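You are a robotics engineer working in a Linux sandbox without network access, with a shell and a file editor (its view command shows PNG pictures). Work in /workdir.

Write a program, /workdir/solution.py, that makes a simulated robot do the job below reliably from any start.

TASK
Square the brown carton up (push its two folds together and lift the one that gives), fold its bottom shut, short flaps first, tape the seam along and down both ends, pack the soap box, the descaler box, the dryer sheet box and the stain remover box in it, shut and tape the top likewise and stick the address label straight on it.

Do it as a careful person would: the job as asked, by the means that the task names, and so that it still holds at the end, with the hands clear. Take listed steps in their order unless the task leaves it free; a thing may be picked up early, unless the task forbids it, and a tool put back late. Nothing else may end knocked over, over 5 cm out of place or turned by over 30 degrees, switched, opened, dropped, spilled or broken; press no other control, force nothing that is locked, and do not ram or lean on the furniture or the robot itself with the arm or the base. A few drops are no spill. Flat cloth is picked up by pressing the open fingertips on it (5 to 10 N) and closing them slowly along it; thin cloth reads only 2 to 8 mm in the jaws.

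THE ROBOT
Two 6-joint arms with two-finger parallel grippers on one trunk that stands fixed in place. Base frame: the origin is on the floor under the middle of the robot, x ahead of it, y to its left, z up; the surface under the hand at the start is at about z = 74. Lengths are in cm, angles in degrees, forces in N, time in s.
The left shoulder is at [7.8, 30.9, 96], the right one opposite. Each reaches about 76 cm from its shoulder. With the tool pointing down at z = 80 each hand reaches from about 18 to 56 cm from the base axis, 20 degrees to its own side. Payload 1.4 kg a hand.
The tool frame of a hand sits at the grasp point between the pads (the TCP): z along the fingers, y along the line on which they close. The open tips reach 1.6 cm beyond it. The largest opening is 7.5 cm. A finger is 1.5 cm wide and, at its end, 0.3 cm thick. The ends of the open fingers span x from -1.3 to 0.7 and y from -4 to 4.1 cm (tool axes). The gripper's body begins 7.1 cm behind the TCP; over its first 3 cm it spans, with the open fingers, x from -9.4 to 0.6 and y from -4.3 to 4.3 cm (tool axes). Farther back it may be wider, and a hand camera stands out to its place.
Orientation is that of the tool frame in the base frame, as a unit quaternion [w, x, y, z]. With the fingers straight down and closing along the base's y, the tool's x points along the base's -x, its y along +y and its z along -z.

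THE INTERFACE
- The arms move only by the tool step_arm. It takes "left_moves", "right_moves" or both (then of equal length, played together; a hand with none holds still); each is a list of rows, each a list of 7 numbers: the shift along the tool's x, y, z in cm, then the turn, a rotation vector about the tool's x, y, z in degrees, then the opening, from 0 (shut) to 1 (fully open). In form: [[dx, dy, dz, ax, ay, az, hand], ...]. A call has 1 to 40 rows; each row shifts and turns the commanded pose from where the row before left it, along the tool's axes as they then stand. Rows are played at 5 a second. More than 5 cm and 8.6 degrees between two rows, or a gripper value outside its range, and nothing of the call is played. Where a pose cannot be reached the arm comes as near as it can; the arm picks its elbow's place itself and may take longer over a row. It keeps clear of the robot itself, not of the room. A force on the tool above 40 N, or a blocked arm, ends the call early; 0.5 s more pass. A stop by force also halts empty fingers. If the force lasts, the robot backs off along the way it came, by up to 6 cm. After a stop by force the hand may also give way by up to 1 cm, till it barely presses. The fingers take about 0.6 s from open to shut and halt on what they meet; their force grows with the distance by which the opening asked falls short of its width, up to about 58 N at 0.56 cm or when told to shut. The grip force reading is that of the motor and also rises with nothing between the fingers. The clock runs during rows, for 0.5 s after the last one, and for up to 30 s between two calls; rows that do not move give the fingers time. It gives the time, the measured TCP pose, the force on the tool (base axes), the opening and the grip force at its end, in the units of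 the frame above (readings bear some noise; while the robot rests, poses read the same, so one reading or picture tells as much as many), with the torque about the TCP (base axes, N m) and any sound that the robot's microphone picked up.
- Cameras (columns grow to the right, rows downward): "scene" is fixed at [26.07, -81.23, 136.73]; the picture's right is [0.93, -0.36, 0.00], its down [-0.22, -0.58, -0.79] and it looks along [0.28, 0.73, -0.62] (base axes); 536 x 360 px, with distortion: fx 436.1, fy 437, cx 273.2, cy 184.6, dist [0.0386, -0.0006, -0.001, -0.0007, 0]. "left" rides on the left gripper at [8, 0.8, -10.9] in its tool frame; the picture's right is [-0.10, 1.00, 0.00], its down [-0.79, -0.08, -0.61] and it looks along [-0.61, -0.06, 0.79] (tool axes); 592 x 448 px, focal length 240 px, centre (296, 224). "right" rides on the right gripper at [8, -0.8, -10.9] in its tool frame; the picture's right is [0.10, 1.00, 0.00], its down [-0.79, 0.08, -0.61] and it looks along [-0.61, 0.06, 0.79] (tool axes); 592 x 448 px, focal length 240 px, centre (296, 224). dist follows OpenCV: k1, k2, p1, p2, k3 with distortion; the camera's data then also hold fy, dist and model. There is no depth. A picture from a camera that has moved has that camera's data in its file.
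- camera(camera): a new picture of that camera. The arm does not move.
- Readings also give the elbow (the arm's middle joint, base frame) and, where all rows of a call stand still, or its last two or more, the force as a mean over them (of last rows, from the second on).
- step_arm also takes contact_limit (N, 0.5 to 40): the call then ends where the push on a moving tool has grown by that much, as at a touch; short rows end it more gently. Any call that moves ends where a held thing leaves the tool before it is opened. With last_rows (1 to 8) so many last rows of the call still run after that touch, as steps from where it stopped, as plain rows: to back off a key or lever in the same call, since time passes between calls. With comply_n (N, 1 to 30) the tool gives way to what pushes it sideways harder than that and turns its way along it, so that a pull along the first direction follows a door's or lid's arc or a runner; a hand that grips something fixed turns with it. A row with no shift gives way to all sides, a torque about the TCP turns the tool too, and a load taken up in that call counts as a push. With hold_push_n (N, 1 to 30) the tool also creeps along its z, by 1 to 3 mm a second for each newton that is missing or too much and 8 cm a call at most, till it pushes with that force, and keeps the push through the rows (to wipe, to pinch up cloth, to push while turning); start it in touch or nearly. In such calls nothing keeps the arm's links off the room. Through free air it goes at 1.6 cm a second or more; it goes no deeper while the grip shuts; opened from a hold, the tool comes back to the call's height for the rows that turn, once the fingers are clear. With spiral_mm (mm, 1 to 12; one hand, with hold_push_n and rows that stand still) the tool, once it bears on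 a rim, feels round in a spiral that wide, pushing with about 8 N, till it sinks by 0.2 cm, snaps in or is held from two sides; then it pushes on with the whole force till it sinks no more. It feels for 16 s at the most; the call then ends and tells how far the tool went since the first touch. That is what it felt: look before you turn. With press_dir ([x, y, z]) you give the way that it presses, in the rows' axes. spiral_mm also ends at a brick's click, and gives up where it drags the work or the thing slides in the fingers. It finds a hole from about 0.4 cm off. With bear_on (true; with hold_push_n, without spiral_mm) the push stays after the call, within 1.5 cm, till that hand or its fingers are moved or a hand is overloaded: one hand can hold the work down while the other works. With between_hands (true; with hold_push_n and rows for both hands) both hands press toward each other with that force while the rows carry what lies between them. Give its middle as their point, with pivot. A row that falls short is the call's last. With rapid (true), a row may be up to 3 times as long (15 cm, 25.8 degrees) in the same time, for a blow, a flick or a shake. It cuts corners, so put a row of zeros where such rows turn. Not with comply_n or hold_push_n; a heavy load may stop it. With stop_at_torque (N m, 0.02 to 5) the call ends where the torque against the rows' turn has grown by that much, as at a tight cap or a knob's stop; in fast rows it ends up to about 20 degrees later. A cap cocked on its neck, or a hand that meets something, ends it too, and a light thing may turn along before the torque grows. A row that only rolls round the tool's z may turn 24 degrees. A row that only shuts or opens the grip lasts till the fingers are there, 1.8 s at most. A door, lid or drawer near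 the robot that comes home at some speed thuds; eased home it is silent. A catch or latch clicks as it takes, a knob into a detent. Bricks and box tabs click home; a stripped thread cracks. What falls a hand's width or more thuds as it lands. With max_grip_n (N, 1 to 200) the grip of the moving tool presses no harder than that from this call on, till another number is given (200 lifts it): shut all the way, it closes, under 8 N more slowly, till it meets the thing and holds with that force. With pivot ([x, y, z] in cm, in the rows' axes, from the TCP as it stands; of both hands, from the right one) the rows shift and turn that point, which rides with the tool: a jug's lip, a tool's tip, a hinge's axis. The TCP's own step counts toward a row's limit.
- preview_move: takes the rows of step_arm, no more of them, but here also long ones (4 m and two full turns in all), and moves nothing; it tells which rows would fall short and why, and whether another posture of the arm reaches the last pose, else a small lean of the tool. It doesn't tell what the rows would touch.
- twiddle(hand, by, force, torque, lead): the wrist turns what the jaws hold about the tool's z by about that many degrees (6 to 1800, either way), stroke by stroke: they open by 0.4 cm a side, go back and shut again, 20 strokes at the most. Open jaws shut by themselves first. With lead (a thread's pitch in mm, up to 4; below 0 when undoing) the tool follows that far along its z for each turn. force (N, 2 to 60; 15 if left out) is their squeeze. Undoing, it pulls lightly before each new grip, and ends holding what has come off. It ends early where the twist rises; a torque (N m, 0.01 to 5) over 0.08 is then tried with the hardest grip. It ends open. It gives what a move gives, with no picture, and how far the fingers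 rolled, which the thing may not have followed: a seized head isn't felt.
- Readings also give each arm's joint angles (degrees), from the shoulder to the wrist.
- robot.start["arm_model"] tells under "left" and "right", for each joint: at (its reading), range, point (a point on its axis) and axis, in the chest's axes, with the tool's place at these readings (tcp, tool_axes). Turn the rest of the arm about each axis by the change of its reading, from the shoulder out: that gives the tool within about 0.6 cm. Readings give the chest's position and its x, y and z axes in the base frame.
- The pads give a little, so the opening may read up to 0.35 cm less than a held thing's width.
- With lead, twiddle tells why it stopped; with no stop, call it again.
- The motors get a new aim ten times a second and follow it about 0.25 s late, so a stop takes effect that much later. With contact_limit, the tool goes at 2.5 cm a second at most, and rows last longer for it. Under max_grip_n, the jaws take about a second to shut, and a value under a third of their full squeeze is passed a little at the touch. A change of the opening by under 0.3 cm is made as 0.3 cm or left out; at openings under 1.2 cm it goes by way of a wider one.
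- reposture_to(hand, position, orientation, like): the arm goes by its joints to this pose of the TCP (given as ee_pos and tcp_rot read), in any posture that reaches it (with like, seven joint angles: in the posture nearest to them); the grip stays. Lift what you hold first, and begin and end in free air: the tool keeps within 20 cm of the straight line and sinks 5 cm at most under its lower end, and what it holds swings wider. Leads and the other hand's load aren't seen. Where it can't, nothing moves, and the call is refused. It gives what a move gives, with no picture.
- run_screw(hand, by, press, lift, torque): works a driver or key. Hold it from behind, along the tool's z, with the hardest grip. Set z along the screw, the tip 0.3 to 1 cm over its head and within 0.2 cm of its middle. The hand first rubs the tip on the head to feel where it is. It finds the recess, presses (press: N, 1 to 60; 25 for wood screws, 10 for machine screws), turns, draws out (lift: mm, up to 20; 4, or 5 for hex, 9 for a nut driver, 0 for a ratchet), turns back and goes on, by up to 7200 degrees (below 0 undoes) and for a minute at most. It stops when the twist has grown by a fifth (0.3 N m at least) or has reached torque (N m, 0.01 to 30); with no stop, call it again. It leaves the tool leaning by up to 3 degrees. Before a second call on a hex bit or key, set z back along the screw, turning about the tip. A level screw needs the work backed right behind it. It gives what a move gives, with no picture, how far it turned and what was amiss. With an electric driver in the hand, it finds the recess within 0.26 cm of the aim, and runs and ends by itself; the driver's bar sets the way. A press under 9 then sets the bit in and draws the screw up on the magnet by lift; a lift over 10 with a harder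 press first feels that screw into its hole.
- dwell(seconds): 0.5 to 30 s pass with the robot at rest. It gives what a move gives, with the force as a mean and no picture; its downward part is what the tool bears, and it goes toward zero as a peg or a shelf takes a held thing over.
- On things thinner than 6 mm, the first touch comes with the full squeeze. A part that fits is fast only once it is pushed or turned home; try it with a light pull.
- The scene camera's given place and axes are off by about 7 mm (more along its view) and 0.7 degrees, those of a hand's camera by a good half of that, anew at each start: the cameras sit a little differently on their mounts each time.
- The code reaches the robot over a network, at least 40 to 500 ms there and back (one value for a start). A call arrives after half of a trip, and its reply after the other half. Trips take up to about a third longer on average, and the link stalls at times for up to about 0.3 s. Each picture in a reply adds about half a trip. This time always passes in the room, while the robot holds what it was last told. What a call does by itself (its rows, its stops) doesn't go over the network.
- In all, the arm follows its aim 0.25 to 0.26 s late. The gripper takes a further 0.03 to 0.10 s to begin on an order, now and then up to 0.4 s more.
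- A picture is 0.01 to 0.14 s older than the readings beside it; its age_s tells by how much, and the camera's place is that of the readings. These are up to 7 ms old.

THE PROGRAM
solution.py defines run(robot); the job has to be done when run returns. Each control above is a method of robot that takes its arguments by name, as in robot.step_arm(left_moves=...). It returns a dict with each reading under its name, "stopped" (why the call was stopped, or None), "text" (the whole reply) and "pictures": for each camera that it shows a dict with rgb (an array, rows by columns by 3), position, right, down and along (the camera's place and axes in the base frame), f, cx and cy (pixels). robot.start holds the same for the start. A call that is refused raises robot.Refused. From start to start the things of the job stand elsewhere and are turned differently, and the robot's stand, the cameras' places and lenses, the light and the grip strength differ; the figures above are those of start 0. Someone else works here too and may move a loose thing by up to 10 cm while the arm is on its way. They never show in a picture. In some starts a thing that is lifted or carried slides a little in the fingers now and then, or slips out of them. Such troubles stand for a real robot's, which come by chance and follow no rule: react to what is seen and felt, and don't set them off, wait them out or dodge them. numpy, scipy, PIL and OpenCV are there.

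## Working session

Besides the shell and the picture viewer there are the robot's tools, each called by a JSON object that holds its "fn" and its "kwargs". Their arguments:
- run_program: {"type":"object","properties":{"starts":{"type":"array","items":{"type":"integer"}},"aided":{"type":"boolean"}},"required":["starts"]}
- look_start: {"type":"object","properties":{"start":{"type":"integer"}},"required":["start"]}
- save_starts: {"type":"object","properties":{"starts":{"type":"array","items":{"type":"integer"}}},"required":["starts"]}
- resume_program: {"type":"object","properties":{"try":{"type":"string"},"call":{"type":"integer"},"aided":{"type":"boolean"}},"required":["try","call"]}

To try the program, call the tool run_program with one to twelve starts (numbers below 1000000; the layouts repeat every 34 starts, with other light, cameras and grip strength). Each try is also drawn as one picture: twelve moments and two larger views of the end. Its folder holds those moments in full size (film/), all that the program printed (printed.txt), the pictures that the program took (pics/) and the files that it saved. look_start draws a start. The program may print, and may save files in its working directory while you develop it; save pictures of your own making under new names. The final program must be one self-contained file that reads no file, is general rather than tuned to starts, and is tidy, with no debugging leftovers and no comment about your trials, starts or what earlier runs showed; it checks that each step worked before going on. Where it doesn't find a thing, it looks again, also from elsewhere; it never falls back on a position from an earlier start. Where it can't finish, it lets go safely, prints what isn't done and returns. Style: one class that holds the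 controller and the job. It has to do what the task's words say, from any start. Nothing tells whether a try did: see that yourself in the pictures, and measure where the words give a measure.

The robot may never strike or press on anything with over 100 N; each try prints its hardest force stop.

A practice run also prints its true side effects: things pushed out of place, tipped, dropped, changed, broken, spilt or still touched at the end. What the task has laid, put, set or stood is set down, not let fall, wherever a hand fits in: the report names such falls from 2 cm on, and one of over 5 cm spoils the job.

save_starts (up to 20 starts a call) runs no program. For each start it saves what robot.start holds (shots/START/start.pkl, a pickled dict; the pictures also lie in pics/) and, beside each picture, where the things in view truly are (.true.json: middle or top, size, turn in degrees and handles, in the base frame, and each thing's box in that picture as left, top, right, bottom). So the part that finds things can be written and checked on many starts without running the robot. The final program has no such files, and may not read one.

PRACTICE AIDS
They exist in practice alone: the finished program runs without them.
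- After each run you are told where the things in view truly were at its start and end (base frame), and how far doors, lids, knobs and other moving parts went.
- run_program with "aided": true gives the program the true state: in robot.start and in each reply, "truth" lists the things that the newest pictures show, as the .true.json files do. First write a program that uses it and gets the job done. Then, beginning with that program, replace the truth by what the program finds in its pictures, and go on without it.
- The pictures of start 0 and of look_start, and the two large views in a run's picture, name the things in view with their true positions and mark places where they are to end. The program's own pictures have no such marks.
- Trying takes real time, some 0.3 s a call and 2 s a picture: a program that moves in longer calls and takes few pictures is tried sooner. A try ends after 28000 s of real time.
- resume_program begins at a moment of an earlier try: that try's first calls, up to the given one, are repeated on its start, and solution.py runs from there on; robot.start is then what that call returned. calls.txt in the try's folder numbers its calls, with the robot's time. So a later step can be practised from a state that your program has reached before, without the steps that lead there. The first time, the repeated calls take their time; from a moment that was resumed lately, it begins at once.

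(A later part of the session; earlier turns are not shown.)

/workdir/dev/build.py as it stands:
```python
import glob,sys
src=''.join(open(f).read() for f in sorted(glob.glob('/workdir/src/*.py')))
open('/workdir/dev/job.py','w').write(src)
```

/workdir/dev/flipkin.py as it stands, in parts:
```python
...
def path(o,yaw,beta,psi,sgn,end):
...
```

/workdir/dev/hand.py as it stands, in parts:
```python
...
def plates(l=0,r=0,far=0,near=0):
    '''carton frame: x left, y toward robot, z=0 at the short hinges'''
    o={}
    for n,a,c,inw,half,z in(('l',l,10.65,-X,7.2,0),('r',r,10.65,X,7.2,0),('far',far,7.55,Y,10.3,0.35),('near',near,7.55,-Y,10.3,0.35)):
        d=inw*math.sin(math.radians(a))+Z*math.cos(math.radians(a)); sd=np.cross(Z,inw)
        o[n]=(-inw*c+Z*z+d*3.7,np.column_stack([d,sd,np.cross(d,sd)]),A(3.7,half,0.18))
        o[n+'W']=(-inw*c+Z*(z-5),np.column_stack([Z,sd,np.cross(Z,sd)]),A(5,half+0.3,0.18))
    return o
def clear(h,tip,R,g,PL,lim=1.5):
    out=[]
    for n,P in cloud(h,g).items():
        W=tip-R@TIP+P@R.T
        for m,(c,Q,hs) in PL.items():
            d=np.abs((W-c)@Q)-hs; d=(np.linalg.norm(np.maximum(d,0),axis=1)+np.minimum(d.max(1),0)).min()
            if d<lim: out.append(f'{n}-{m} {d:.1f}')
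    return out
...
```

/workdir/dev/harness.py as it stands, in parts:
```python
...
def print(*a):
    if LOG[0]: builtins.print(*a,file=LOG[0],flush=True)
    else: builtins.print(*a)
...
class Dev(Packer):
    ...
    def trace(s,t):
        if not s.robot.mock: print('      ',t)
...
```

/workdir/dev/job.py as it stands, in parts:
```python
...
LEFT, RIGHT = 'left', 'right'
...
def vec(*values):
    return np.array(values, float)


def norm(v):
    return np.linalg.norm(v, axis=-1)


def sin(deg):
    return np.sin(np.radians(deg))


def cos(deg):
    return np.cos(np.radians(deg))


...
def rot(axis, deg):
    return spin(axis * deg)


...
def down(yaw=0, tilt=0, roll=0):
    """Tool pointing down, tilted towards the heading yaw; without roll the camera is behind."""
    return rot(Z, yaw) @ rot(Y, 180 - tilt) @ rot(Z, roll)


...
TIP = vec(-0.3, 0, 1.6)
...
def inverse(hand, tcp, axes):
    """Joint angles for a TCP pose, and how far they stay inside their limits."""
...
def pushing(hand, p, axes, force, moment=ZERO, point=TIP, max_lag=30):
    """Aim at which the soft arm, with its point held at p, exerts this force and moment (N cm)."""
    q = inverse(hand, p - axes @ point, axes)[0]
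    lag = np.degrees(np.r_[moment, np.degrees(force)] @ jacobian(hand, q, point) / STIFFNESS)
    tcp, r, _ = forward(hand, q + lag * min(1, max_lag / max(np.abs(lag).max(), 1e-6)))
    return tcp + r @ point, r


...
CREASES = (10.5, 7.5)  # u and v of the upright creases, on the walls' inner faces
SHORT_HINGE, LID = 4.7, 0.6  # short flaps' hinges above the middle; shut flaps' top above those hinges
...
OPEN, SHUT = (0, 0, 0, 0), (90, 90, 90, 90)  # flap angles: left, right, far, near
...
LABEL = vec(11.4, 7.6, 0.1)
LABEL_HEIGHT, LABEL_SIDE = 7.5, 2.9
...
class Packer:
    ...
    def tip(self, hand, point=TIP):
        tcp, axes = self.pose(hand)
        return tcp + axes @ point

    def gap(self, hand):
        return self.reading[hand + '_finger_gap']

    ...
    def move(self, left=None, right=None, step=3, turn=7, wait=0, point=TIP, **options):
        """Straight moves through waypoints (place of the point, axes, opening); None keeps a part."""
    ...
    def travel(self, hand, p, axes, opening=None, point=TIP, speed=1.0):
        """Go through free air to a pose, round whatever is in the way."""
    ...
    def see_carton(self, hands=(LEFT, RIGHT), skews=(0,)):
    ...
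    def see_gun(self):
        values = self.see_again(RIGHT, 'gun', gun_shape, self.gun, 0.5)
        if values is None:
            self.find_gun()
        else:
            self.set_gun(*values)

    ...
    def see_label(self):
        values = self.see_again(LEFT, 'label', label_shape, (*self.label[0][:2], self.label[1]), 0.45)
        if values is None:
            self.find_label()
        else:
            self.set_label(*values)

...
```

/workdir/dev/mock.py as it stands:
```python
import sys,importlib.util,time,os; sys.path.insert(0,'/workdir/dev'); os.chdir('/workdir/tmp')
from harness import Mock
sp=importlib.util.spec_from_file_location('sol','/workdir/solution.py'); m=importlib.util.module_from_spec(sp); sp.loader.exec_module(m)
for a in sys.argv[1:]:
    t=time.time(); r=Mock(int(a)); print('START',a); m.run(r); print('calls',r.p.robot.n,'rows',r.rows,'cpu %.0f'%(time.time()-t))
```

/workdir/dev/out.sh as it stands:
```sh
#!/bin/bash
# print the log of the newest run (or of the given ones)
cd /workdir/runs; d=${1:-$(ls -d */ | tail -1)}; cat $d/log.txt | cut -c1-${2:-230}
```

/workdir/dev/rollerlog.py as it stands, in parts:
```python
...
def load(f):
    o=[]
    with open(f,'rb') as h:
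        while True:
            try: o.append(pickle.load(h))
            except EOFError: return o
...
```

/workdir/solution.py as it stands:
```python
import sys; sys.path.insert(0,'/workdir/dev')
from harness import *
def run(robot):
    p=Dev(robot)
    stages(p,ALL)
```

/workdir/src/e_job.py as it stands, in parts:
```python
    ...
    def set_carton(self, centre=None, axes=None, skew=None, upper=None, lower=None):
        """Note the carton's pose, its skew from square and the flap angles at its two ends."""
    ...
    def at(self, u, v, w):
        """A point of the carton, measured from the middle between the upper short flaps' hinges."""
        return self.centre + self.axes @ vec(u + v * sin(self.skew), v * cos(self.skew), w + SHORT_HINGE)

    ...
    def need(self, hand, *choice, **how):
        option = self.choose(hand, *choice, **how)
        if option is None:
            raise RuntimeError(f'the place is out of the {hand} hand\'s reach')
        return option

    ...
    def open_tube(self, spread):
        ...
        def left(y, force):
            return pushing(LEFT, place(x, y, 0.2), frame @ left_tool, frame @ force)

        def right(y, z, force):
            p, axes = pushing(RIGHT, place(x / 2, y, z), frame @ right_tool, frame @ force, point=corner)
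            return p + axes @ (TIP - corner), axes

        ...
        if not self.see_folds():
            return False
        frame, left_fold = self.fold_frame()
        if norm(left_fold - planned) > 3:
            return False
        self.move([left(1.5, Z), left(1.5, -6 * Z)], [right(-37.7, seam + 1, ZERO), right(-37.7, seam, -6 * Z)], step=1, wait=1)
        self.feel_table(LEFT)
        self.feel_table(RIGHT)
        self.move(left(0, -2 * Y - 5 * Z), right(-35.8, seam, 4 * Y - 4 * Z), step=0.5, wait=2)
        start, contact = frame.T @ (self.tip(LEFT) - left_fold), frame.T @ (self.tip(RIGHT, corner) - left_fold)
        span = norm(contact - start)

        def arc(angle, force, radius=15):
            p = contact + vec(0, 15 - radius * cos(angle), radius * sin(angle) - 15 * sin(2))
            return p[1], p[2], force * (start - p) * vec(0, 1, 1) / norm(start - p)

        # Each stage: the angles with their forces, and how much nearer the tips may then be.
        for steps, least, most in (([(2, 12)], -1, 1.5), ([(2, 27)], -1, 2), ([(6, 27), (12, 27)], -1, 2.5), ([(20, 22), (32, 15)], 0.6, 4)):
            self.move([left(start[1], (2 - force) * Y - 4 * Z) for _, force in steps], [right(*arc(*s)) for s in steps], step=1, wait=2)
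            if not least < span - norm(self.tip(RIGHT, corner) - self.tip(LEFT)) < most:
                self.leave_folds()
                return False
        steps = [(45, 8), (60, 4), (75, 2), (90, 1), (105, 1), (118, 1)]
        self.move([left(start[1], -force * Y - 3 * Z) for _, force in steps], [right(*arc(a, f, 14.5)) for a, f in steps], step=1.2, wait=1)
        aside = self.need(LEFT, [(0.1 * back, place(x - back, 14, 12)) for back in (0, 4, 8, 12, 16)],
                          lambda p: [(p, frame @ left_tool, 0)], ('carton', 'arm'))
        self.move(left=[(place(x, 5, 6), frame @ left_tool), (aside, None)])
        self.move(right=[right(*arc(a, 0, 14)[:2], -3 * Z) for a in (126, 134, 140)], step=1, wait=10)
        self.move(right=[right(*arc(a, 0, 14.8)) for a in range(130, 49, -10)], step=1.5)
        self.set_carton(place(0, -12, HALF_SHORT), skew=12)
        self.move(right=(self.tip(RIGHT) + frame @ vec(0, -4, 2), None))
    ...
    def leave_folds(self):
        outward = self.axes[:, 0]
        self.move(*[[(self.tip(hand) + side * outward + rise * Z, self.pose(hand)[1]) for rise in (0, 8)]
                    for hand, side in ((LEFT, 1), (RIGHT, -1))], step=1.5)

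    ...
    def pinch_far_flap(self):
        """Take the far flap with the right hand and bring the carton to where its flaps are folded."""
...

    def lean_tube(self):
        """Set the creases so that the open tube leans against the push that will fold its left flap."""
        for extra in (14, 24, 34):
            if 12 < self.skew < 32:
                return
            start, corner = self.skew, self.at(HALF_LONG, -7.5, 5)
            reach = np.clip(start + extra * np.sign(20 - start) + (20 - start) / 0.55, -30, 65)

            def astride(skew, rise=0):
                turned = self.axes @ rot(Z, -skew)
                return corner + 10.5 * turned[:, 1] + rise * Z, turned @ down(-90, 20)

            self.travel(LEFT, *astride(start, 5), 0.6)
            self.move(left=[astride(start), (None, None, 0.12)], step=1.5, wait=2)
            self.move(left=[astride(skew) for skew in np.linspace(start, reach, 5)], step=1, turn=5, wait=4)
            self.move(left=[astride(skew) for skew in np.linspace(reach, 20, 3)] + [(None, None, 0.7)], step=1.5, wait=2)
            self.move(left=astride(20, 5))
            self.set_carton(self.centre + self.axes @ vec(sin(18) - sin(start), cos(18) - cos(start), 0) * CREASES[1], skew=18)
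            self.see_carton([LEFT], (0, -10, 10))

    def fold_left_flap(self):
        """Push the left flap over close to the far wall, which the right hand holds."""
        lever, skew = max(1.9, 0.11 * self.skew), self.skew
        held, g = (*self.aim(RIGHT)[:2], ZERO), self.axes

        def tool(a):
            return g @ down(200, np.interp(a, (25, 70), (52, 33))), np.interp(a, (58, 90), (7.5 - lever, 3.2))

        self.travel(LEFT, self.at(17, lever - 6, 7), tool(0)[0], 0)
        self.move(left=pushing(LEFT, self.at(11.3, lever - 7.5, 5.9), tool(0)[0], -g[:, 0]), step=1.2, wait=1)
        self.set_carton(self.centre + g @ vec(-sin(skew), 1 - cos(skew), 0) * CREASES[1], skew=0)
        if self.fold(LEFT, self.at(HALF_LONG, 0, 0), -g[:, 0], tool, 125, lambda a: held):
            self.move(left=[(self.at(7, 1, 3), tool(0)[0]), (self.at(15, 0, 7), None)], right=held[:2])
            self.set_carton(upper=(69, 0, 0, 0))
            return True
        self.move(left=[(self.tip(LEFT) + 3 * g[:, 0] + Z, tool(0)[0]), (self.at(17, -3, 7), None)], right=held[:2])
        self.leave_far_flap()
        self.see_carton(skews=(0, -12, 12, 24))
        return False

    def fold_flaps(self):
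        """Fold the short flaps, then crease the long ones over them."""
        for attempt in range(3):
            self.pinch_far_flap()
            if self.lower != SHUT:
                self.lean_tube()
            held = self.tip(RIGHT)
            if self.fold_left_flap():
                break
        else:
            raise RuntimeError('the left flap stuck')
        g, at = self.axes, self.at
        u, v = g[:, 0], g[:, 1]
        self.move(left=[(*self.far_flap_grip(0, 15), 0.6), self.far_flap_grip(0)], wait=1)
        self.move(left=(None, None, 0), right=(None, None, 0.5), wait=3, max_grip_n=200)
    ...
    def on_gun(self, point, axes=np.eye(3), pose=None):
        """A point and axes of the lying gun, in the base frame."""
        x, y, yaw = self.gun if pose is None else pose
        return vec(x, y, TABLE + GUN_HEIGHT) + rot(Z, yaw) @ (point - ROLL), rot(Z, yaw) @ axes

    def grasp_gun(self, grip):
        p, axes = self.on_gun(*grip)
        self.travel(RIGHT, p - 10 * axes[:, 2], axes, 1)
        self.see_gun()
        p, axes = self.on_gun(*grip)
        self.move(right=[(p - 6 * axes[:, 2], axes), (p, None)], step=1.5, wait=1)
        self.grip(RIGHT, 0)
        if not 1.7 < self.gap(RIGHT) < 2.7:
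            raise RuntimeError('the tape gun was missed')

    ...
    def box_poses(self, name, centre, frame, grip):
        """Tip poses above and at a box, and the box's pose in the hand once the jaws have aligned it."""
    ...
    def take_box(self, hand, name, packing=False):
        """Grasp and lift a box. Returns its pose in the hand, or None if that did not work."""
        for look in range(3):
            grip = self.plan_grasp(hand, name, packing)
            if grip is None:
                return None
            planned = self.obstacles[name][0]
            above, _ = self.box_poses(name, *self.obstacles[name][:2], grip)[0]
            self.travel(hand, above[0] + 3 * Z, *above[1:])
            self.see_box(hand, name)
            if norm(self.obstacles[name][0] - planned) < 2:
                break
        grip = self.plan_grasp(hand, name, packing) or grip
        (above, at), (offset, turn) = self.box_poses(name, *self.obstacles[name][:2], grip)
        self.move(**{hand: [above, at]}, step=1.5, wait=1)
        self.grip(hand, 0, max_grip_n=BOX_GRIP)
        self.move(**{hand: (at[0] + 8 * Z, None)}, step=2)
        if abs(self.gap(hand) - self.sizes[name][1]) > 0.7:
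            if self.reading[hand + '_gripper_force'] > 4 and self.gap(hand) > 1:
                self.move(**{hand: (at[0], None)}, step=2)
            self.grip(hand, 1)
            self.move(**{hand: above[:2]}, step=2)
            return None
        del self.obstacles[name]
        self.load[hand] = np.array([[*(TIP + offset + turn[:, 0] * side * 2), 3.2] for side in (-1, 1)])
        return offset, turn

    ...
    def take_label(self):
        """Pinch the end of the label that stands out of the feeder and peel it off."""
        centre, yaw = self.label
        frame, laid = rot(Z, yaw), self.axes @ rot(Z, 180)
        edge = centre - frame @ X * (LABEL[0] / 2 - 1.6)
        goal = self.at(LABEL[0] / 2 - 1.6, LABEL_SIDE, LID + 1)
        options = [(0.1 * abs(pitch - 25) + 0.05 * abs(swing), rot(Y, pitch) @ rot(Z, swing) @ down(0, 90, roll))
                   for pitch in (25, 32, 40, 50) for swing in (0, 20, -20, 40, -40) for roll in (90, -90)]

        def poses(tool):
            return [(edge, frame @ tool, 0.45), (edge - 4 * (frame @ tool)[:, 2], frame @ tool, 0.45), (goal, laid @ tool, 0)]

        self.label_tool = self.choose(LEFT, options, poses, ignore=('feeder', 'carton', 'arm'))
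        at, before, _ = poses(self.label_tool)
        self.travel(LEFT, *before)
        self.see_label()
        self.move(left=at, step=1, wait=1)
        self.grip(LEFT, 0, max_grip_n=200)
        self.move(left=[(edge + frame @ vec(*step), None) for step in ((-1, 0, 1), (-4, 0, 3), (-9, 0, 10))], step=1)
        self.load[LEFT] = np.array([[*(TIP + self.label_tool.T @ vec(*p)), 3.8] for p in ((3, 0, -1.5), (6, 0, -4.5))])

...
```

```bash
cd /workdir; dev/out.sh 072_start7 190 | grep -v 'look_round' | sed 's/\/square_up:826//; s/\/fetch:1485\/clear_space:1478//; s/uz-\?[01] w-\?[01] //' | awk '/== clear_space/{p=1} p' | head -150
```

```text
== clear_space
#11 travel:540/park:1542/fetch:1483/clear_space:1478 R[ 21.7 -55.   99.2] e0.3 F3 g7.50 C[ 37.4 -18.9  74.6] y90 sk88  
#12 travel:540/take_box:1385/move_box:1414/fetch:1485/clear_spac L[34.4  4.4 85.7] e0.3 F3 g7.20 C[ 37.4 -19.   74.7] y90 sk88  
   saw soap box moved [-0.  -0.1  0.7] err [-1.  -0.3 -0.5] q0.90
#15 take_box:1391/move_box:1414 L[34.7  3.9 75.9] e0.3 F1 g7.20 C[ 37.4 -19.   74.7] y90 sk88  
#16 grip:458/take_box:1392/move_box:1414/fetch:1485/clear_space: L[34.6  4.  75.7] e0.1 F0 g4.98 C[ 37.4 -19.   74.7] y90 sk88  
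#17 take_box:1393/move_box:1414 L[34.2  4.3 83. ] e0.7 F4 g4.98 C[ 37.4 -19.   74.7] y90 sk88  
#18 travel:540/move_box:1427 L[29.1 22.3 82.7] e0.3 F2 g4.98 C[ 37.4 -19.1  74.7] y90 sk88  
#19 move_box:1428 L[29.2 22.5 75.9] e0.1 F0 g4.98 C[ 37.4 -19.1  74.7] y90 sk88  
#20 let_go:1410/move_box:1429 L[29.3 22.5 75.9] e0.0 F1 g6.99 C[ 37.4 -19.1  74.7] y90 sk88  
#21 move_box:1431 L[29.  22.5 84.8] e0.3 F1 g6.99 C[ 37.4 -19.1  74.7] y90 sk88  
   moved soap l [34.1  4.3] -> [29. 22.] 234 c0.6
   chose plan_grasp take_box left cost 4.0 base [3.79]
#22 travel:540/take_box:1385/move_box:1414/fetch:1485/clear_spac L[53.6 -8.8 86.7] e0.2 F6 g7.47 C[ 37.4 -19.   74.7] y90 sk88  
   saw stain remover box moved [ 0.3 -0.4 -0.5] err [-0.9 -0.7 -0.6] q0.94
#25 take_box:1391/move_box:1414 L[ 54.4 -12.1  76.7] e0.3 F2 g7.47 C[ 37.4 -19.   74.7] y90 sk88  
#26 grip:458/take_box:1392/move_box:1414/fetch:1485/clear_space: L[ 54.5 -12.4  76.9] e0.5 F3 g4.11 C[ 37.4 -19.   74.7] y90 sk88  
#27 take_box:1393/move_box:1414 L[ 54.1 -12.   83.2] e1.3 F2 g3.99 C[ 37.4 -19.   74.7] y90 sk88  
#28 travel:540/move_box:1427 L[33.4 10.1 83.2] e0.5 F3 g3.96 C[ 37.4 -19.   74.8] y90 sk88  
#29 move_box:1428 L[33.7  9.8 76.8] e0.3 F3 g3.90 C[ 37.4 -19.   74.8] y90 sk88  
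#30 let_go:1410/move_box:1429 L[33.7  9.8 76.7] e0.2 F0 g6.00 C[ 37.4 -19.   74.8] y90 sk88  
#31 move_box:1431 L[33.5 10.3 85.4] e0.4 F2 g6.00 C[ 37.4 -19.   74.8] y90 sk88  
   moved stai l [ 53.6 -13.4] -> [35. 10.] 170 c1.2
CKPT square_up call 31
== square_up
#32 travel:540/open_tube:854 R[ 36.  -39.8  79.6] e0.1 F3 g1.44 C[ 37.4 -19.   74.7] y90 sk88  
#33 travel:540/open_tube:855 L[36.7  0.4 80. ] e0.1 F1 g0.00 C[ 37.4 -19.   74.7] y90 sk88  
   saw folds True [-1.2 -0.4 -0.3] q0.86 offsets [-0.5  0.2  0.6  0.  -0.2 -1.5  1.3  0.8 -1.3  2.4  3.  -5.6]
#37 open_tube:862 L[36.2  0.6 73.9] e2.1 F5 g0.00 R[ 36.4 -40.4  74.4] e1.4 F8 g1.41 C[ 37.4 -19.   74.6] y90 sk88  
       table left -0.28 lag 1.62
       table right -0.02 lag 1.32
#38 open_tube:865 L[36.2 -0.6 74.1] e1.2 F8 g0.00 R[ 36.5 -38.1  74.6] e1.8 F7 g1.44 C[ 37.4 -18.9  74.6] y90 sk88  
#39 open_tube:875 L[36.3 -1.  74.2] e3.6 F9 g0.00 R[ 36.1 -37.3  74.7] e5.2 F11 g1.35 C[ 37.2 -18.5  74.6] y89 sk88  
#40 open_tube:875 L[36.4 -1.4 74.4] e11.2 F22 g0.00 R[ 35.6 -36.7  74.9] e11.1 F23 g1.26 C[ 37.1 -18.4  74.7] y89 sk87  
#41 leave_folds:898/open_tube:877 L[36.3 -0.1 81.9] e0.6 F1 g0.00 R[ 35.4 -37.6  82.4] e0.5 F2 g1.44 C[ 36.8 -18.2  74.6] y89 sk88  
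#52 travel:540/open_tube:854 R[ 34.7 -39.1  79.6] e0.3 F3 g1.02 C[ 36.8 -18.2  74.6] y89 sk88  
#53 travel:540/open_tube:855 L[36.6  0.9 80.4] e0.6 F1 g2.37 C[ 36.8 -18.2  74.6] y88 sk88  
   saw folds True [-1.1 -0.6 -0.6] q0.87 offsets [-0.3  0.1  0.3  0.4 -0.2 -1.5  1.3  0.7 -1.3  2.3  2.9 -5.8]
#57 open_tube:862 L[36.5  0.9 74. ] e2.3 F7 g0.00 R[ 35.2 -39.8  74.4] e1.3 F8 g1.02 C[ 36.8 -18.2  74.6] y89 sk88  
       table left -0.12 lag 1.75
       table right 0.06 lag 1.31
#58 open_tube:865 L[36.3 -0.4 74.1] e1.2 F8 g0.00 R[ 35.3 -37.3  74.5] e1.5 F7 g1.05 C[ 36.8 -18.2  74.6] y89 sk88  
#59 open_tube:875 L[36.3 -0.6 74.2] e3.6 F10 g0.00 R[ 35.  -36.7  74.6] e5.2 F12 g0.93 C[ 36.7 -18.1  74.6] y88 sk88  
#60 open_tube:875 L[36.3 -1.  74.4] e11.0 F24 g0.00 R[ 34.5 -36.1  74.8] e11.0 F24 g0.84 C[ 36.5 -18.   74.7] y88 sk87  
#61 open_tube:875 L[36.3 -1.  74.4] e11.0 F24 g0.00 R[ 34.6 -35.9  77.1] e10.7 F24 g0.84 C[ 36.5 -17.9  75.8] y87 sk79  
#62 open_tube:875 L[36.4 -0.7 74.3] e5.2 F12 g0.00 R[ 34.6 -34.5  81.8] e5.3 F15 g0.93 C[ 36.4 -17.   78.1] y87 sk60  
#63 open_tube:880 L[36.5  0.  74.2] e0.8 F3 g0.00 R[ 35.3 -17.   86.6] e1.7 F6 g0.99 C[ 36.2 -10.5  81.6] y83 uz6 w1 sk-45  
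#64 open_tube:883 L[36.6 13.3 85.7] e0.4 F1 g0.00 C[35.9 -8.9 80.5] y86 sk-35  
#65 open_tube:884 R[ 36.2 -11.8  85.1] e2.9 F15 g1.05 C[36.4 -5.6 79.6] y90 sk-45 lB3 
#66 open_tube:885 R[ 35.  -31.6  85.4] e0.3 F2 g1.02 C[ 36.3 -11.1  81.9] y90 sk1  
#67 open_tube:887 R[ 34.8 -35.6  87.4] e0.1 F0 g1.02 C[ 36.3 -11.1  81.9] y90 sk1  
#68 travel:540/go_and_look:596/see_carton:727/open_tube:888/squa L[ 28.4   8.  100.9] e0.2 F3 g7.47 C[ 36.3 -11.1  81.9] y90 sk1  
#69 travel:540/go_and_look:596/see_carton:727/open_tube:888/squa R[ 29.3 -27.5 101. ] e0.2 F2 g7.47 C[ 36.3 -11.1  81.9] y90 sk1  
   saw carton: moved [-0.5  1.1  0.2] err [-0.9 -0.6 -0. ] yaw -0.3 skew -0.1 flaps [ 0.3 -0. ] q0.88
CKPT bring_to_work_spot call 72
== bring_to_work_spot
#73 travel:540/carry:1305/bring_to_work_spot:906 L[35.8  3.6 79.5] e0.4 F1 g0.54 C[ 36.3 -11.1  81.9] y90 sk1  
#74 travel:540/carry:1305/bring_to_work_spot:906 R[ 35.4 -27.2  79.5] e0.3 F1 g0.00 C[ 36.3 -11.1  81.9] y90 sk1  
#75 go:1288/carry:1306/bring_to_work_spot:906 L[35.7 -0.7 76.1] e0.2 F1 g0.00 R[ 35.1 -22.5  75.9] e0.2 F2 g0.00 C[ 36.3 -11.6  81.9] y90 sk4  
#76 go:1288/carry:1308/bring_to_work_spot:906 L[35.7 -0.9 76.1] e1.2 F4 g0.00 R[ 35.1 -22.4  75.9] e1.1 F4 g0.00 C[ 36.3 -11.7  81.8] y90 sk4  
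#77 go:1288/carry:1308/bring_to_work_spot:906 L[38.1 -2.2 75.9] e1.4 F5 g0.00 R[ 37.6 -23.7  75.7] e1.1 F3 g0.00 C[ 38.6 -13.9  81.7] y91 sk13  
#78 go:1288/carry:1308/bring_to_work_spot:906 L[40.9 -3.7 75.8] e1.5 F5 g0.00 R[ 40.6 -25.2  75.6] e1.2 F2 g0.00 C[ 41.4 -15.6  81.6] y92 sk15  
#79 go:1288/carry:1308/bring_to_work_spot:906 L[43.7 -5.3 76. ] e1.4 F5 g0.00 R[ 43.7 -26.7  75.4] e1.4 F4 g0.00 C[ 44.3 -17.3  81.6] y93 sk16  
#80 go:1288/carry:1309/bring_to_work_spot:906 L[43.6 -0.7 79. ] e0.4 F2 g0.00 R[ 43.2 -31.3  79. ] e0.5 F1 g0.00 C[ 44.3 -17.3  81.6] y92 sk16  
#81 travel:540/go_and_look:596/see_carton:727/bring_to_work_spot L[ 34.7   4.1 101. ] e0.3 F2 g7.50 C[ 44.3 -17.3  81.5] y92 sk16  
#82 travel:540/go_and_look:596/see_carton:727/bring_to_work_spot R[ 34.3 -29.3 100.8] e0.2 F3 g7.50 C[ 44.3 -17.3  81.6] y92 sk16  
   saw carton: moved [-0.1 -1.7 -0.3] err [-0.8 -0.5 -0. ] yaw -0.5 skew 0.0 flaps [-0.7  0. ] q0.85
CKPT stand_up call 85
== stand_up
#86 travel:540/stand_up:925 R[ 28.2 -20.7  90.7] e0.1 F3 g7.50 C[ 44.3 -17.3  81.6] y92 sk16  
#87 stand_up:926 R[ 36.1 -19.1  87.2] e0.2 F2 g7.50 C[ 44.3 -17.3  81.6] y92 sk16  
#88 stand_up:927 R[ 51.1 -18.5  99.3] e0.3 F2 g0.69 C[ 52.8 -16.9  87.8] y91 uz0 w-40 sk16  
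#89 grip:458/stand_up:928 R[ 51.1 -18.5  99.3] e0.3 F1 g0.27 C[ 52.7 -16.9  87.7] y91 uz0 w-40 sk16 bB-4 
#90 stand_up:934 R[ 46.4 -13.9  96.7] e0.3 F1 g0.27 C[ 39.9 -12.5  87.2] y90 uz-0 w-85 sk15  
#91 stand_up:936 R[ 46.9 -13.8  96. ] e1.0 F3 g0.27 C[ 40.3 -12.5  86.9] y90 uz-0 w-88 sk15 bB6 
#92 grip:458/leave_far_flap:1026/stand_up:937 R[ 46.4 -13.9  95.5] e0.4 F1 g4.53 C[ 40.9 -12.5  86.6] y90 uz-0 w-90 sk15  
#93 leave_far_flap:1027/stand_up:937 R[ 45.6 -17.7 101.1] e0.4 F3 g4.53 C[ 40.6 -12.8  86.6] y89 uz-0 w-90 sk15  
#94 travel:540/go_and_look:596/see_carton:727/stand_up:938 L[ 30.8   7.3 101. ] e0.2 F2 g7.50 C[ 40.6 -12.8  86.6] y89 uz-0 w-90 sk15  
#95 travel:540/go_and_look:596/see_carton:727/stand_up:938 R[ 31.7 -27.1 101. ] e0.1 F3 g7.50 C[ 40.6 -12.8  86.6] y89 uz-0 w-90 sk15  
   saw carton: moved [ 0.9 -0.2  0. ] err [-0.7 -0.5 -0.2] yaw -0.6 skew 1.3 flaps [0.2 1.3] q0.90
CKPT fold_flaps call 98
== fold_flaps
#99 travel:540/pinch_far_flap:1002/fold_flaps:1072 R[ 46.5 -24.3 100.6] e0.4 F2 g5.31 C[ 40.6 -12.8  86.6] y89 uz0 w-90 sk15  
#100 pinch_far_flap:1003/fold_flaps:1072 R[ 46.6 -20.6  94.5] e0.2 F2 g5.31 C[ 40.9 -13.2  86.6] y87 uz0 w-90 sk15  
#101 grip:458/pinch_far_flap:1004/fold_flaps:1072 R[ 46.7 -20.6  94.4] e0.2 F1 g0.27 C[ 39.9 -13.4  86.6] y88 uz-0 w-90 sk15  
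#102 pinch_far_flap:1017/fold_flaps:1072 R[ 46.1 -18.1  94.5] e0.3 F5 g0.27 C[ 38.9 -11.6  86.7] y90 uz0 w-90 sk12  
#103 pinch_far_flap:1022/fold_flaps:1072 R[ 46.2 -18.1  94.6] e0.4 F2 g0.27 C[ 39.  -11.6  86.7] y90 uz-0 w-90 sk12  
   saw carton: moved [-0.6 -1.1  0. ] err [-0.7 -0.4 -0.2] yaw -0.7 skew 1.9 flaps [-0.2  0.3] q0.92
#106 travel:540/fold_left_flap:1057/fold_flaps:1076 L[42.6  4.1 98.2] e0.3 F1 g3.09 C[ 39.  -11.6  86.7] y90 uz-0 w-90 sk12  
#107 fold_left_flap:1058/fold_flaps:1076 L[43.7 -2.3 97.2] e0.4 F2 g0.00 C[ 39.  -11.6  86.7] y90 uz-0 w-90 sk12 lB3 
#108 fold:969/fold_left_flap:1060/fold_flaps:1076 L[44.2 -3.5 97.5] e1.5 F4 g0.00 R[ 46.2 -18.1  94.7] e1.2 F3 g0.27 C[ 39.  -11.7  86.8] y90 uz-0 w-89 sk12 lB11 
       fold t10 a6 r6.3 f3.4
#109 fold:969/fold_left_flap:1060/fold_flaps:1076 L[44.2 -4.  97.4] e2.0 F4 g0.00 R[ 46.1 -18.   94.6] e1.6 F5 g0.27 C[ 38.9 -11.9  86.7] y90 uz-0 w-90 sk10 lB15 
       fold t16 a11 r6.3 f4.4
#110 fold:969/fold_left_flap:1060/fold_flaps:1076 L[43.5 -4.9 96.9] e1.8 F6 g0.00 R[ 46.2 -17.9  94.5] e2.0 F4 g0.27 C[ 38.9 -14.1  86.7] y90 uz-0 w-90 sk-7 lB20 
       fold t21 a21 r6.0 f4.4
#111 fold:969/fold_left_flap:1060/fold_flaps:1076 L[42.9 -4.9 95.5] e2.1 F7 g0.00 R[ 46.6 -18.2  94.5] e2.0 F5 g0.27 C[ 39.3 -14.5  86.7] y90 uz-0 w-90 sk-9 lB20 
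       fold t31 a25 r4.5 f5.7
#112 fold:969/fold_left_flap:1060/fold_flaps:1076 L[43.  -5.  95.5] e3.0 F9 g0.00 R[ 46.5 -18.2  94.5] e2.6 F6 g0.27 C[ 39.3 -14.6  86.7] y89 uz-0 w-90 sk-10 lB20 
       fold t35 a26 r4.6 f7.5
#113 fold:969/fold_left_flap:1060/fold_flaps:1076 L[43.2 -5.1 95.6] e3.8 F11 g0.00 R[ 46.5 -18.1  94.6] e3.3 F8 g0.27 C[ 39.3 -14.7  86.7] y89 uz-0 w-90 sk-11 lB20 
       fold t36 a27 r4.7 f9.2
#114 fold:969/fold_left_flap:1060/fold_flaps:1076 L[42.9 -5.1 95.1] e4.7 F13 g0.00 R[ 46.5 -18.1  94.6] e4.0 F9 g0.27 C[ 39.2 -14.8  86.7] y89 uz-0 w-90 sk-12 lB20 
       fold t37 a30 r4.3 f10.7
#115 fold:969/fold_left_flap:1060/fold_flaps:1076 L[42.8 -4.8 94. ] e5.4 F14 g0.00 R[ 46.5 -18.1  94.6] e4.5 F10 g0.27 C[ 39.3 -14.9  86.7] y88 uz-0 w-90 sk-12 lB20 
       fold t40 a35 r3.2 f11.7
#116 fold_left_flap:1064/fold_flaps:1076 L[41.7  3.  98.1] e0.3 F1 g0.00 R[ 46.4 -18.1  94.5] e0.3 F2 g0.27 C[ 39.1 -14.6  86.7] y90 uz-0 w-90 sk-11 lB8 
#117 grip:458/leave_far_flap:1026/fold_left_flap:1065/fold_flaps: R[ 46.3 -18.1  94.6] e0.3 F0 g4.50 C[ 39.2 -14.6  86.6] y91 uz-0 w-90 sk-7 lB8 
#118 leave_far_flap:1027/fold_left_flap:1065/fold_flaps:1076 R[ 46.  -21.7 100.2] e0.4 F5 g4.50 C[ 39.2 -14.6  86.6] y91 uz-0 w-90 sk-7 lB8 
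#119 travel:540/go_and_look:596/see_carton:727/fold_left_flap:106 L[ 30.5   6.7 101.2] e0.4 F1 g7.50 C[ 39.2 -14.6  86.6] y91 uz-0 w-90 sk-7 lB8 
#120 travel:540/go_and_look:596/see_carton:727/fold_left_flap:106 R[ 30.5 -28.  101.1] e0.1 F4 g7.50 C[ 39.2 -14.6  86.6] y91 uz-0 w-90 sk-7 lB8 
   saw carton: moved [ 0.2 -1.4  0. ] err [-0.8 -0.6 -0.2] yaw -0.7 skew -0.2 flaps [-0.4  0.9] q0.82
#124 travel:540/pinch_far_flap:1002/fold_flaps:1072 R[ 46.  -23.1 100.7] e0.4 F1 g5.31 C[ 39.2 -14.6  86.6] y91 uz-0 w-90 sk-7 lB8 
#125 pinch_far_flap:1003/fold_flaps:1072 R[ 45.7 -19.4  94.5] e0.3 F1 g5.31 C[ 39.2 -14.7  86.6] y91 uz-0 w-90 sk-7 lB8 
#126 grip:458/pinch_far_flap:1004/fold_flaps:1072 R[ 45.8 -19.3  94.5] e0.2 F2 g0.27 C[ 38.4 -14.5  86.6] y91 uz-0 w-90 sk-6 lB8 
#127 pinch_far_flap:1017/fold_flaps:1072 R[ 46.1 -18.2  94.5] e0.5 F2 g0.27 C[ 38.7 -13.   86.7] y90 uz-0 w-90 sk-4 lB8 
#128 pinch_far_flap:1022/fold_flaps:1072 R[ 46.4 -18.1  94.6] e0.4 F2 g0.27 C[ 39.1 -12.8  86.7] y90 uz-0 w-90 sk-2 lB8 
   saw carton: moved [-0.6  0.8  0. ] err [-0.7 -0.4 -0.3] yaw -0.3 skew 1.2 flaps [0.4 0.9] q0.87
#131 travel:540/lean_tube:1041/fold_flaps:1074 L[ 35.6  -2.4 101.4] e0.3 F2 g4.41 C[ 39.1 -12.8  86.7] y90 uz-0 w-90 sk-2 lB8 
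#132 lean_tube:1042/fold_flaps:1074 L[35.6 -2.5 96.2] e0.2 F1 g1.02 C[ 39.1 -12.6  86.7] y90 uz-0 w-90 sk-1 lB6 
#133 lean_tube:1043/fold_flaps:1074 L[39.1  5.4 96.1] e0.6 F2 g1.02 C[41.1 -7.4 86.7] y89 uz-0 w-90 sk41 rB-4 
#134 lean_tube:1044/fold_flaps:1074 L[36.3  1.3 96.3] e0.2 F2 g5.25 C[39.8 -9.5 86.7] y89 uz-0 w-90 sk22 lB6 
#135 lean_tube:1045/fold_flaps:1074 L[ 36.2   1.4 101.2] e0.2 F4 g5.25 C[39.8 -9.5 86.7] y89 uz-0 w-90 sk22 lB6 
#136 travel:540/go_and_look:596/see_carton:727/lean_tube:1047/fol L[ 29.9   9.4 101. ] e0.0 F3 g7.44 C[39.8 -9.5 86.7] y89 uz-0 w-90 sk22 lB6 
   saw carton: moved [0.3 0.7 0. ] err [-0.7 -0.4 -0.3] yaw -0.3 skew 1.2 flaps [-0.4  0.1] q0.94
#139 travel:540/fold_left_flap:1057/fold_flaps:1076 L[42.7  5.9 98.2] e0.3 F1 g3.12 C[39.8 -9.5 86.7] y89 uz-0 w-89 sk22 lB6 
#140 fold_left_flap:1058/fold_flaps:1076 L[43.7 -0.9 97.3] e0.3 F3 g0.00 C[39.8 -9.6 86.7] y89 uz-0 w-89 sk22 lB6 
#141 fold:969/fold_left_flap:1060/fold_flaps:1076 L[43.9 -2.9 97.7] e1.2 F3 g0.00 R[ 46.4 -17.9  94.7] e1.1 F4 g0.27 C[ 39.2 -10.7  86.7] y90 uz0 w-89 sk12 lB15 
       fold t10 a10 r6.5 f2.6
#142 fold:969/fold_left_flap:1060/fold_flaps:1076 L[43.8 -3.4 97.1] e1.6 F3 g0.00 R[ 46.4 -18.   94.6] e1.2 F2 g0.27 C[ 39.1 -11.1  86.7] y90 uz-0 w-90 sk9 lB20 
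       fold t20 a16 r6.0 f3.4
#143 fold:969/fold_left_flap:1060/fold_flaps:1076 L[43.2 -4.  96.5] e1.6 F3 g0.00 R[ 46.5 -17.9  94.6] e1.5 F3 g0.27 C[ 39.2 -13.5  86.7] y90 uz-0 w-90 sk-9 lB20 
       fold t26 a24 r5.6 f3.8
#144 fold:969/fold_left_flap:1060/fold_flaps:1076 L[42.6 -4.1 95.5] e2.0 F5 g0.00 R[ 46.7 -18.2  94.5] e1.7 F6 g0.27 C[ 39.4 -13.8  86.7] y90 uz-0 w-90 sk-9 lB20 
       fold t34 a26 r4.6 f5.3
#145 fold:969/fold_left_flap:1060/fold_flaps:1076 L[42.8 -4.3 95.5] e2.8 F7 g0.00 R[ 46.7 -18.3  94.6] e2.4 F6 g0.27 C[ 39.5 -14.   86.7] y90 uz-0 w-90 sk-10 lB20 
       fold t36 a28 r4.7 f7.0
#146 fold:969/fold_left_flap:1060/fold_flaps:1076 L[42.5 -4.5 95.4] e3.6 F10 g0.00 R[ 46.8 -18.2  94.6] e3.1 F9 g0.27 C[ 39.6 -14.2  86.7] y89 uz-0 w-90 sk-12 lB20 
       fold t38 a31 r4.6 f8.4
#147 fold:969/fold_left_flap:1060/fold_flaps:1076 L[42.2 -4.1 93.6] e5.3 F13 g0.00 R[ 46.7 -18.2  94.6] e3.2 F9 g0.27 C[ 39.5 -14.3  86.7] y89 uz-0 w-90 sk-13 lB20 
       fold t49 a43 r2.8 f9.8
#148 fold_left_flap:1064/fold_flaps:1076 L[41.7  4.  97.6] e0.6 F2 g0.00 R[ 46.7 -18.5  94.5] e0.5 F2 g0.27 C[ 39.5 -13.9  86.7] y89 uz-0 w-90 sk-9 lB8 
#149 grip:458/leave_far_flap:1026/fold_left_flap:1065/fold_flaps: R[ 46.7 -18.2  94.5] e0.3 F2 g4.50 C[ 39.5 -13.9  86.6] y90 uz-0 w-90 sk-7 lB8 
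#150 leave_far_flap:1027/fold_left_flap:1065/fold_flaps:1076 R[ 46.4 -21.9 100.3] e0.3 F2 g4.50 C[ 39.5 -13.9  86.6] y90 uz0 w-90 sk-7 lB8 
#151 travel:540/go_and_look:596/see_carton:727/fold_left_flap:106 L[ 30.6   7.4 100.9] e0.5 F2 g7.47 C[ 39.5 -13.9  86.6] y90 uz-0 w-90 sk-7 lB8 
#152 travel:540/go_and_look:596/see_carton:727/fold_left_flap:106 R[ 31.2 -27.5 101.1] e0.4 F1 g7.50 C[ 39.5 -13.9  86.6] y90 uz-0 w-90 sk-7 lB8 
   saw carton: moved [ 0.3 -1.5  0. ] err [-0.7 -0.5 -0.2] yaw -0.3 skew -0.2 flaps [-0.9  0.3] q0.86
#156 travel:540/pinch_far_flap:1002/fold_flaps:1072 R[ 46.1 -22.5 100.6] e0.4 F3 g5.31 C[ 39.5 -13.9  86.6] y90 uz0 w-90 sk-7 lB8 
#157 pinch_far_flap:1003/fold_flaps:1072 R[ 46.  -18.7  94.4] e0.3 F1 g5.31 C[ 39.5 -13.9  86.6] y90 uz-0 w-90 sk-7 lB8 
#158 grip:458/pinch_far_flap:1004/fold_flaps:1072 R[ 46.1 -18.7  94.4] e0.2 F1 g0.27 C[ 38.7 -13.8  86.6] y90 uz-0 w-90 sk-5 lB8 
```

```bash
cd /workdir; cat dev/hand.py
```

```text
import sys; sys.path.insert(0,'/workdir/dev')
from fast import *
def seg(a,b,n): return np.linspace(a,b,n)
def cloud(h,g=0):
    s=SIDE[h]; P={}; w=g*3.75
    f=[]
    for k in(-1,1):
        for x0,x1,z,t in((0.6,-1.2,0.5,0.5),(0.6,-2.3,-1.5,1.0),(0.6,-4,-4,1.8),(0.6,-9,-6.3,2.6)):
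            f+=[seg((x0,k*min(4.3,w+t),z),(x1,k*min(4.3,w+t),z),6)]
    P['finger']=np.vstack(f)
    P['body']=np.array([(x,y,z) for x in np.linspace(-9.4,0.6,11) for y in np.linspace(-4.3,4.3,9) for z in(-7.1,-8.6,-10.1)])
    P['motor']=np.array([(-4.4+3*math.cos(a),3*math.sin(a),z) for a in np.arange(0,6.2,0.5) for z in np.arange(-11,-20,-1.5)])
    P['stick']=np.array([(x,0.8*s+dy,-11.6+dz) for x in np.arange(-1,8,0.7) for dy in(-.6,.6) for dz in(-.6,.6)])
    P['cam']=np.array([A(8.6,0.8*s,-11.7)+rot(Y,-37.6)@A(i,j,k)*1.3 for i in(-1,0,1) for j in(-1,0,1) for k in(-1,0,1)])
    return P
def plates(l=0,r=0,far=0,near=0):
    '''carton frame: x left, y toward robot, z=0 at the short hinges'''
    o={}
    for n,a,c,inw,half,z in(('l',l,10.65,-X,7.2,0),('r',r,10.65,X,7.2,0),('far',far,7.55,Y,10.3,0.35),('near',near,7.55,-Y,10.3,0.35)):
        d=inw*math.sin(math.radians(a))+Z*math.cos(math.radians(a)); sd=np.cross(Z,inw)
        o[n]=(-inw*c+Z*z+d*3.7,np.column_stack([d,sd,np.cross(d,sd)]),A(3.7,half,0.18))
        o[n+'W']=(-inw*c+Z*(z-5),np.column_stack([Z,sd,np.cross(Z,sd)]),A(5,half+0.3,0.18))
    return o
def clear(h,tip,R,g,PL,lim=1.5):
    out=[]
    for n,P in cloud(h,g).items():
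        W=tip-R@TIP+P@R.T
        for m,(c,Q,hs) in PL.items():
            d=np.abs((W-c)@Q)-hs; d=(np.linalg.norm(np.maximum(d,0),axis=1)+np.minimum(d.max(1),0)).min()
            if d<lim: out.append(f'{n}-{m} {d:.1f}')
    return out
def hands(a,b):
    from scipy.spatial import cKDTree
    W=[t-R@TIP+np.vstack(list(cloud(h,g).values()))@R.T for h,(t,R,g) in(('left',a),('right',b))]
    return cKDTree(W[0]).query(W[1])[0].min()
```

```bash
cd /workdir; cat > tmp/t1.py <<'E'
import sys; sys.path.insert(0,'/workdir/dev')
import hand as H
from job import *
np.set_printoptions(precision=0,suppress=True)
def pose(a,v,alpha,r):
    f=rot(Y,-a)
    return vec(10.65,v,0)+f@vec(0,0,r), f@down(-90,alpha)
for alpha in (10,18,25,32,40):
  for v in (-4,-2,0,2):
    out=[]
    for x,y in ((39,-13),(44.2,-8)):
        g=rot(Z,90); c=vec(x,y,74+12.45+4.7)
        for a,r in ((0,9),(0,4.8),(30,4.8),(55,4.8),(35,9)):
            p,R=pose(a,v,alpha,r); p=p-R[:,2]*0+ (r-4.8)*np.tan(np.radians(alpha))*Y; R=g@R; p=c+g@p
            out.append('%3.0f'%inverse(RIGHT,p-R@TIP,R)[1])
        out.append('|')
    amax=0
    for a in range(30,80,2):
        p,R=pose(a,v,alpha,4.8); PL=H.plates(a); PL.pop('l'); PL.pop('lW')
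        cl=H.clear('right',p,R,0.04,PL,0.8)
        if cl: break
        amax=a
    print(alpha,v,' '.join(out),amax,cl)
E
python tmp/t1.py
```

```text
10 -4 -21  -1  38  39  35 | -47 -39  29  42  29 | 32 ['finger-far 0.7']
10 -2 -11   5  40  40  37 | -41 -32  33  43  33 | 38 ['body-far 0.7']
10 0  -4   8  42  40  38 | -36 -26  36  43  36 | 40 ['body-far 0.5']
10 2   0  11  44  41  40 | -30 -19  39  44  38 | 54 ['stick-near 0.4']
18 -4   4  15  49  45  47 | -32 -26  43  48  44 | 40 ['body-far 0.6', 'cam-near 0.7']
18 -2   7  17  51  45  48 | -26 -20  46  49  46 | 42 ['body-far 0.6']
18 0  10  19  52  46  49 | -20 -13  48  49  48 | 50 ['stick-near 0.7']
18 2  11  21  53  45  50 | -14   5  50  50  50 | 52 ['stick-near 0.6']
25 -4  17  26  59  50  57 | -19 -14  54  54  55 | 42 ['cam-near 0.6']
25 -2  18  27  60  47  57 | -13   7  56  55  57 | 46 ['stick-near 0.7']
25 0  19  28  61  42  58 |   4  16  58  56  58 | 50 ['stick-near 0.4']
25 2  19  29  60  38  56 |   8  19  59  52  59 | 36 ['body-near 0.4']
32 -4  27  36  65  44  59 |  13  19  64  60  65 | 38 ['stick-near 0.7']
32 -2  27  37  61  40  55 |  17  26  66  55  66 | 44 ['stick-near 0.7']
32 0  27  37  57  36  52 |  19  28  67  51  66 | 38 ['body-near 0.6']
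32 2  27  37  53  31  49 |  20  30  68  46  62 | 0 ['finger-near 0.6', 'body-near 0.2']
40 -4  37  47  57  37  50 |  30  38  75  53  64 | 34 ['stick-near 0.6']
40 -2  37  47  53  33  47 |  31  40  70  49  61 | 42 ['stick-near 0.6']
40 0  36  47  49  29  44 |  31  41  66  44  57 | 0 ['body-near 0.5']
40 2  34  46  46  25  41 |  31  41  62  40  54 | 0 ['finger-near 0.0', 'body-near 0.1']
```

```bash
cd /workdir; export OMP_NUM_THREADS=1 OPENBLAS_NUM_THREADS=1; python - <<'E'
f='src/e_job.py'; s=open(f).read()
def rep(a,b,n=1):
    global s
    assert s.count(a)>=1,a
    s=s.replace(a,b)
def between(a,b,new):
    global s
    i=s.index(a); j=s.index(b,i); s=s[:i]+new+s[j:]
between("        self.move(left(0, -2 * Y - 5 * Z)","        steps = [(45, 8)",'''        self.move([left(0, -2 * Y - 5 * Z), left(0, -10 * Y - 4 * Z)],
                  [right(-35.8, seam, 2 * Y - 4 * Z), right(-35.4, seam, 10 * Y - 3 * Z)], step=0.6, wait=2)
        start, contact = frame.T @ (self.tip(LEFT) - left_fold), frame.T @ (self.tip(RIGHT, corner) - left_fold)

        def arc(angle, force, radius=15):
            p = contact + vec(0, 15 - radius * cos(angle), radius * sin(angle) - 15 * sin(2))
            return p[1], p[2], force * (start - p) * vec(0, 1, 1) / norm(start - p)

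        # Each stage: the angles with their forces, and the distance of the tips below which one has slipped.
        for steps, least in (([], 33.3), ([(2, 27)], 32), ([(6, 27), (12, 27)], 31.5), ([(20, 22), (32, 15)], 30.5)):
            if steps:
                self.move([left(start[1], (2 - force) * Y - 4 * Z) for _, force in steps], [right(*arc(*s)) for s in steps], step=1, wait=2)
            self.trace(f'span {norm(self.tip(RIGHT, corner) - self.tip(LEFT)):.1f}')
            if norm(self.tip(RIGHT, corner) - self.tip(LEFT)) < least:
                self.leave_folds()
                return False
''')
between("    def lean_tube(self):","    def fold_left_flap",'''    def crease_left_flap(self):
        """Pinch the left flap and roll it inwards, which also squares the open tube."""
        skew, hinge = self.skew, self.at(CREASES[0], 0, 0)

        def grip(angle, back=0):
            flap = self.axes @ rot(Z, -skew * max(0, 1 - angle / 25)) @ rot(Y, -angle)
            axes = flap @ down(-90, 28)
            return hinge + flap @ vec(0.15, -0.5, 4.7) - back * axes[:, 2], axes

        self.travel(RIGHT, *grip(self.upper[0], 5), 0.6)
        self.move(right=grip(self.upper[0]), step=1.5, wait=1)
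        self.grip(RIGHT, 0, max_grip_n=200)
        if 0.15 < self.gap(RIGHT) < 0.6:
            self.move(right=[pushing(RIGHT, *grip(angle), -2.5 * Z, -self.axes[:, 1] * min(2 * angle, 35))
                             for angle in np.linspace(self.upper[0], 53, 6)[1:]], step=1, turn=3, wait=4)
            self.move(right=grip(26))
            self.set_carton(skew=np.clip(skew, -4, 4), upper=(24, 0, 0, 0))
        self.grip(RIGHT, 0.4)
        self.move(right=grip(self.upper[0], 6))
        self.see_carton()

''')
rep('''            self.pinch_far_flap()
            if self.lower != SHUT:
                self.lean_tube()
            held''','''            if self.lower != SHUT or attempt:
                self.crease_left_flap()
            self.pinch_far_flap()
            held''')
rep("lever, skew = max(1.9, 0.11 * self.skew), self.skew","lever, skew = 1.9, self.skew")
rep('''            above, _ = self.box_poses(name, *self.obstacles[name][:2], grip)[0]
            self.travel(hand, above[0] + 3 * Z, *above[1:])
''','''            p, axes, opening = self.box_poses(name, *self.obstacles[name][:2], grip)[0][0]
            self.travel(hand, *self.need(hand, [(1, (p, axes, opening)), (0, (p + 3 * Z, axes, opening))], lambda pose: [pose], (name, 'arm')))
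''')
rep("self.move(**{hand: (at[0] + 8 * Z, None)}, step=2)","self.move(**{hand: [(at[0] + 3 * Z, None), (above[0], None)]}, step=2)")
rep('''        centre, yaw = self.label
        frame, laid = rot(Z, yaw), self.axes @ rot(Z, 180)
        edge = centre - frame @ X * (LABEL[0] / 2 - 1.6)
        goal = self.at(LABEL[0] / 2 - 1.6, LABEL_SIDE, LID + 1)
''','''        goal, laid = self.at(LABEL[0] / 2 - 1.6, LABEL_SIDE, LID + 1), self.axes @ rot(Z, 180)
''')
between("        def poses(tool):\n            return [(edge, frame","        self.load[LEFT] = np.array([[*(TIP + self.label_tool",'''        def on_label(x, z=0):
            return self.label[0] + rot(Z, self.label[1]) @ vec(x + 1.6 - LABEL[0] / 2, 0, z)

        def poses(tool):
            axes = rot(Z, self.label[1]) @ tool
            return [(on_label(0) - 4 * axes[:, 2], axes, 0.45), (on_label(0), axes, 0.45), (goal, laid @ tool, 0)]

        self.label_tool = self.need(LEFT, options, poses, ignore=('feeder', 'carton', 'arm'))
        for look in range(3):
            before = poses(self.label_tool)[0]
            self.travel(LEFT, *before)
            self.see_label()
            if norm(poses(self.label_tool)[0][0] - self.tip(LEFT)) < 2:
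                break
        self.move(left=poses(self.label_tool)[:2], step=1, wait=1)
        self.grip(LEFT, 0, max_grip_n=200)
        self.move(left=[(on_label(x, z), None) for x, z in ((-1, 1), (-4, 3), (-9, 10))], step=1)
''')
rep('''        p, axes = self.on_gun(*grip)
        self.travel(RIGHT, p - 10 * axes[:, 2], axes, 1)
        self.see_gun()
        p, axes = self.on_gun(*grip)
''','''        for look in range(3):
            p, axes = self.on_gun(*grip)
            self.travel(RIGHT, p - 10 * axes[:, 2], axes, 1)
            self.see_gun()
            p, axes = self.on_gun(*grip)
            if norm(p - 10 * axes[:, 2] - self.tip(RIGHT)) < 3:
                break
''')
rep("            if norm(self.obstacles[name][0] - planned) < 2:","            if norm(self.obstacles[name][0] - planned) < 2 and norm(self.tip(hand) - p) < 5:")
open(f,'w').write(s)
E
python dev/build.py; (timeout 550 python dev/mock.py 22 > tmp/ma.txt 2>&1 & timeout 550 python dev/mock.py 3 > tmp/mb.txt 2>&1; wait); cat tmp/ma.txt tmp/mb.txt | cut -c1-170
```

```text
START 22
   edge 35 spot [ 45. -21.] gun [ 64.1 -56.9   3.8] flat [ 50.2 -22.1  74.5] 93
FAILED fold_flaps the right arm has no clear way to [ 42.   3. 100.]
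calls 55 rows 483 cpu 11
START 3
   edge 25 spot [ 41.  -19.7] gun [ 51.9 -39.2  12.6] flat [42.4 -9.  74.5] 90
calls 374 rows 3278 cpu 30
```

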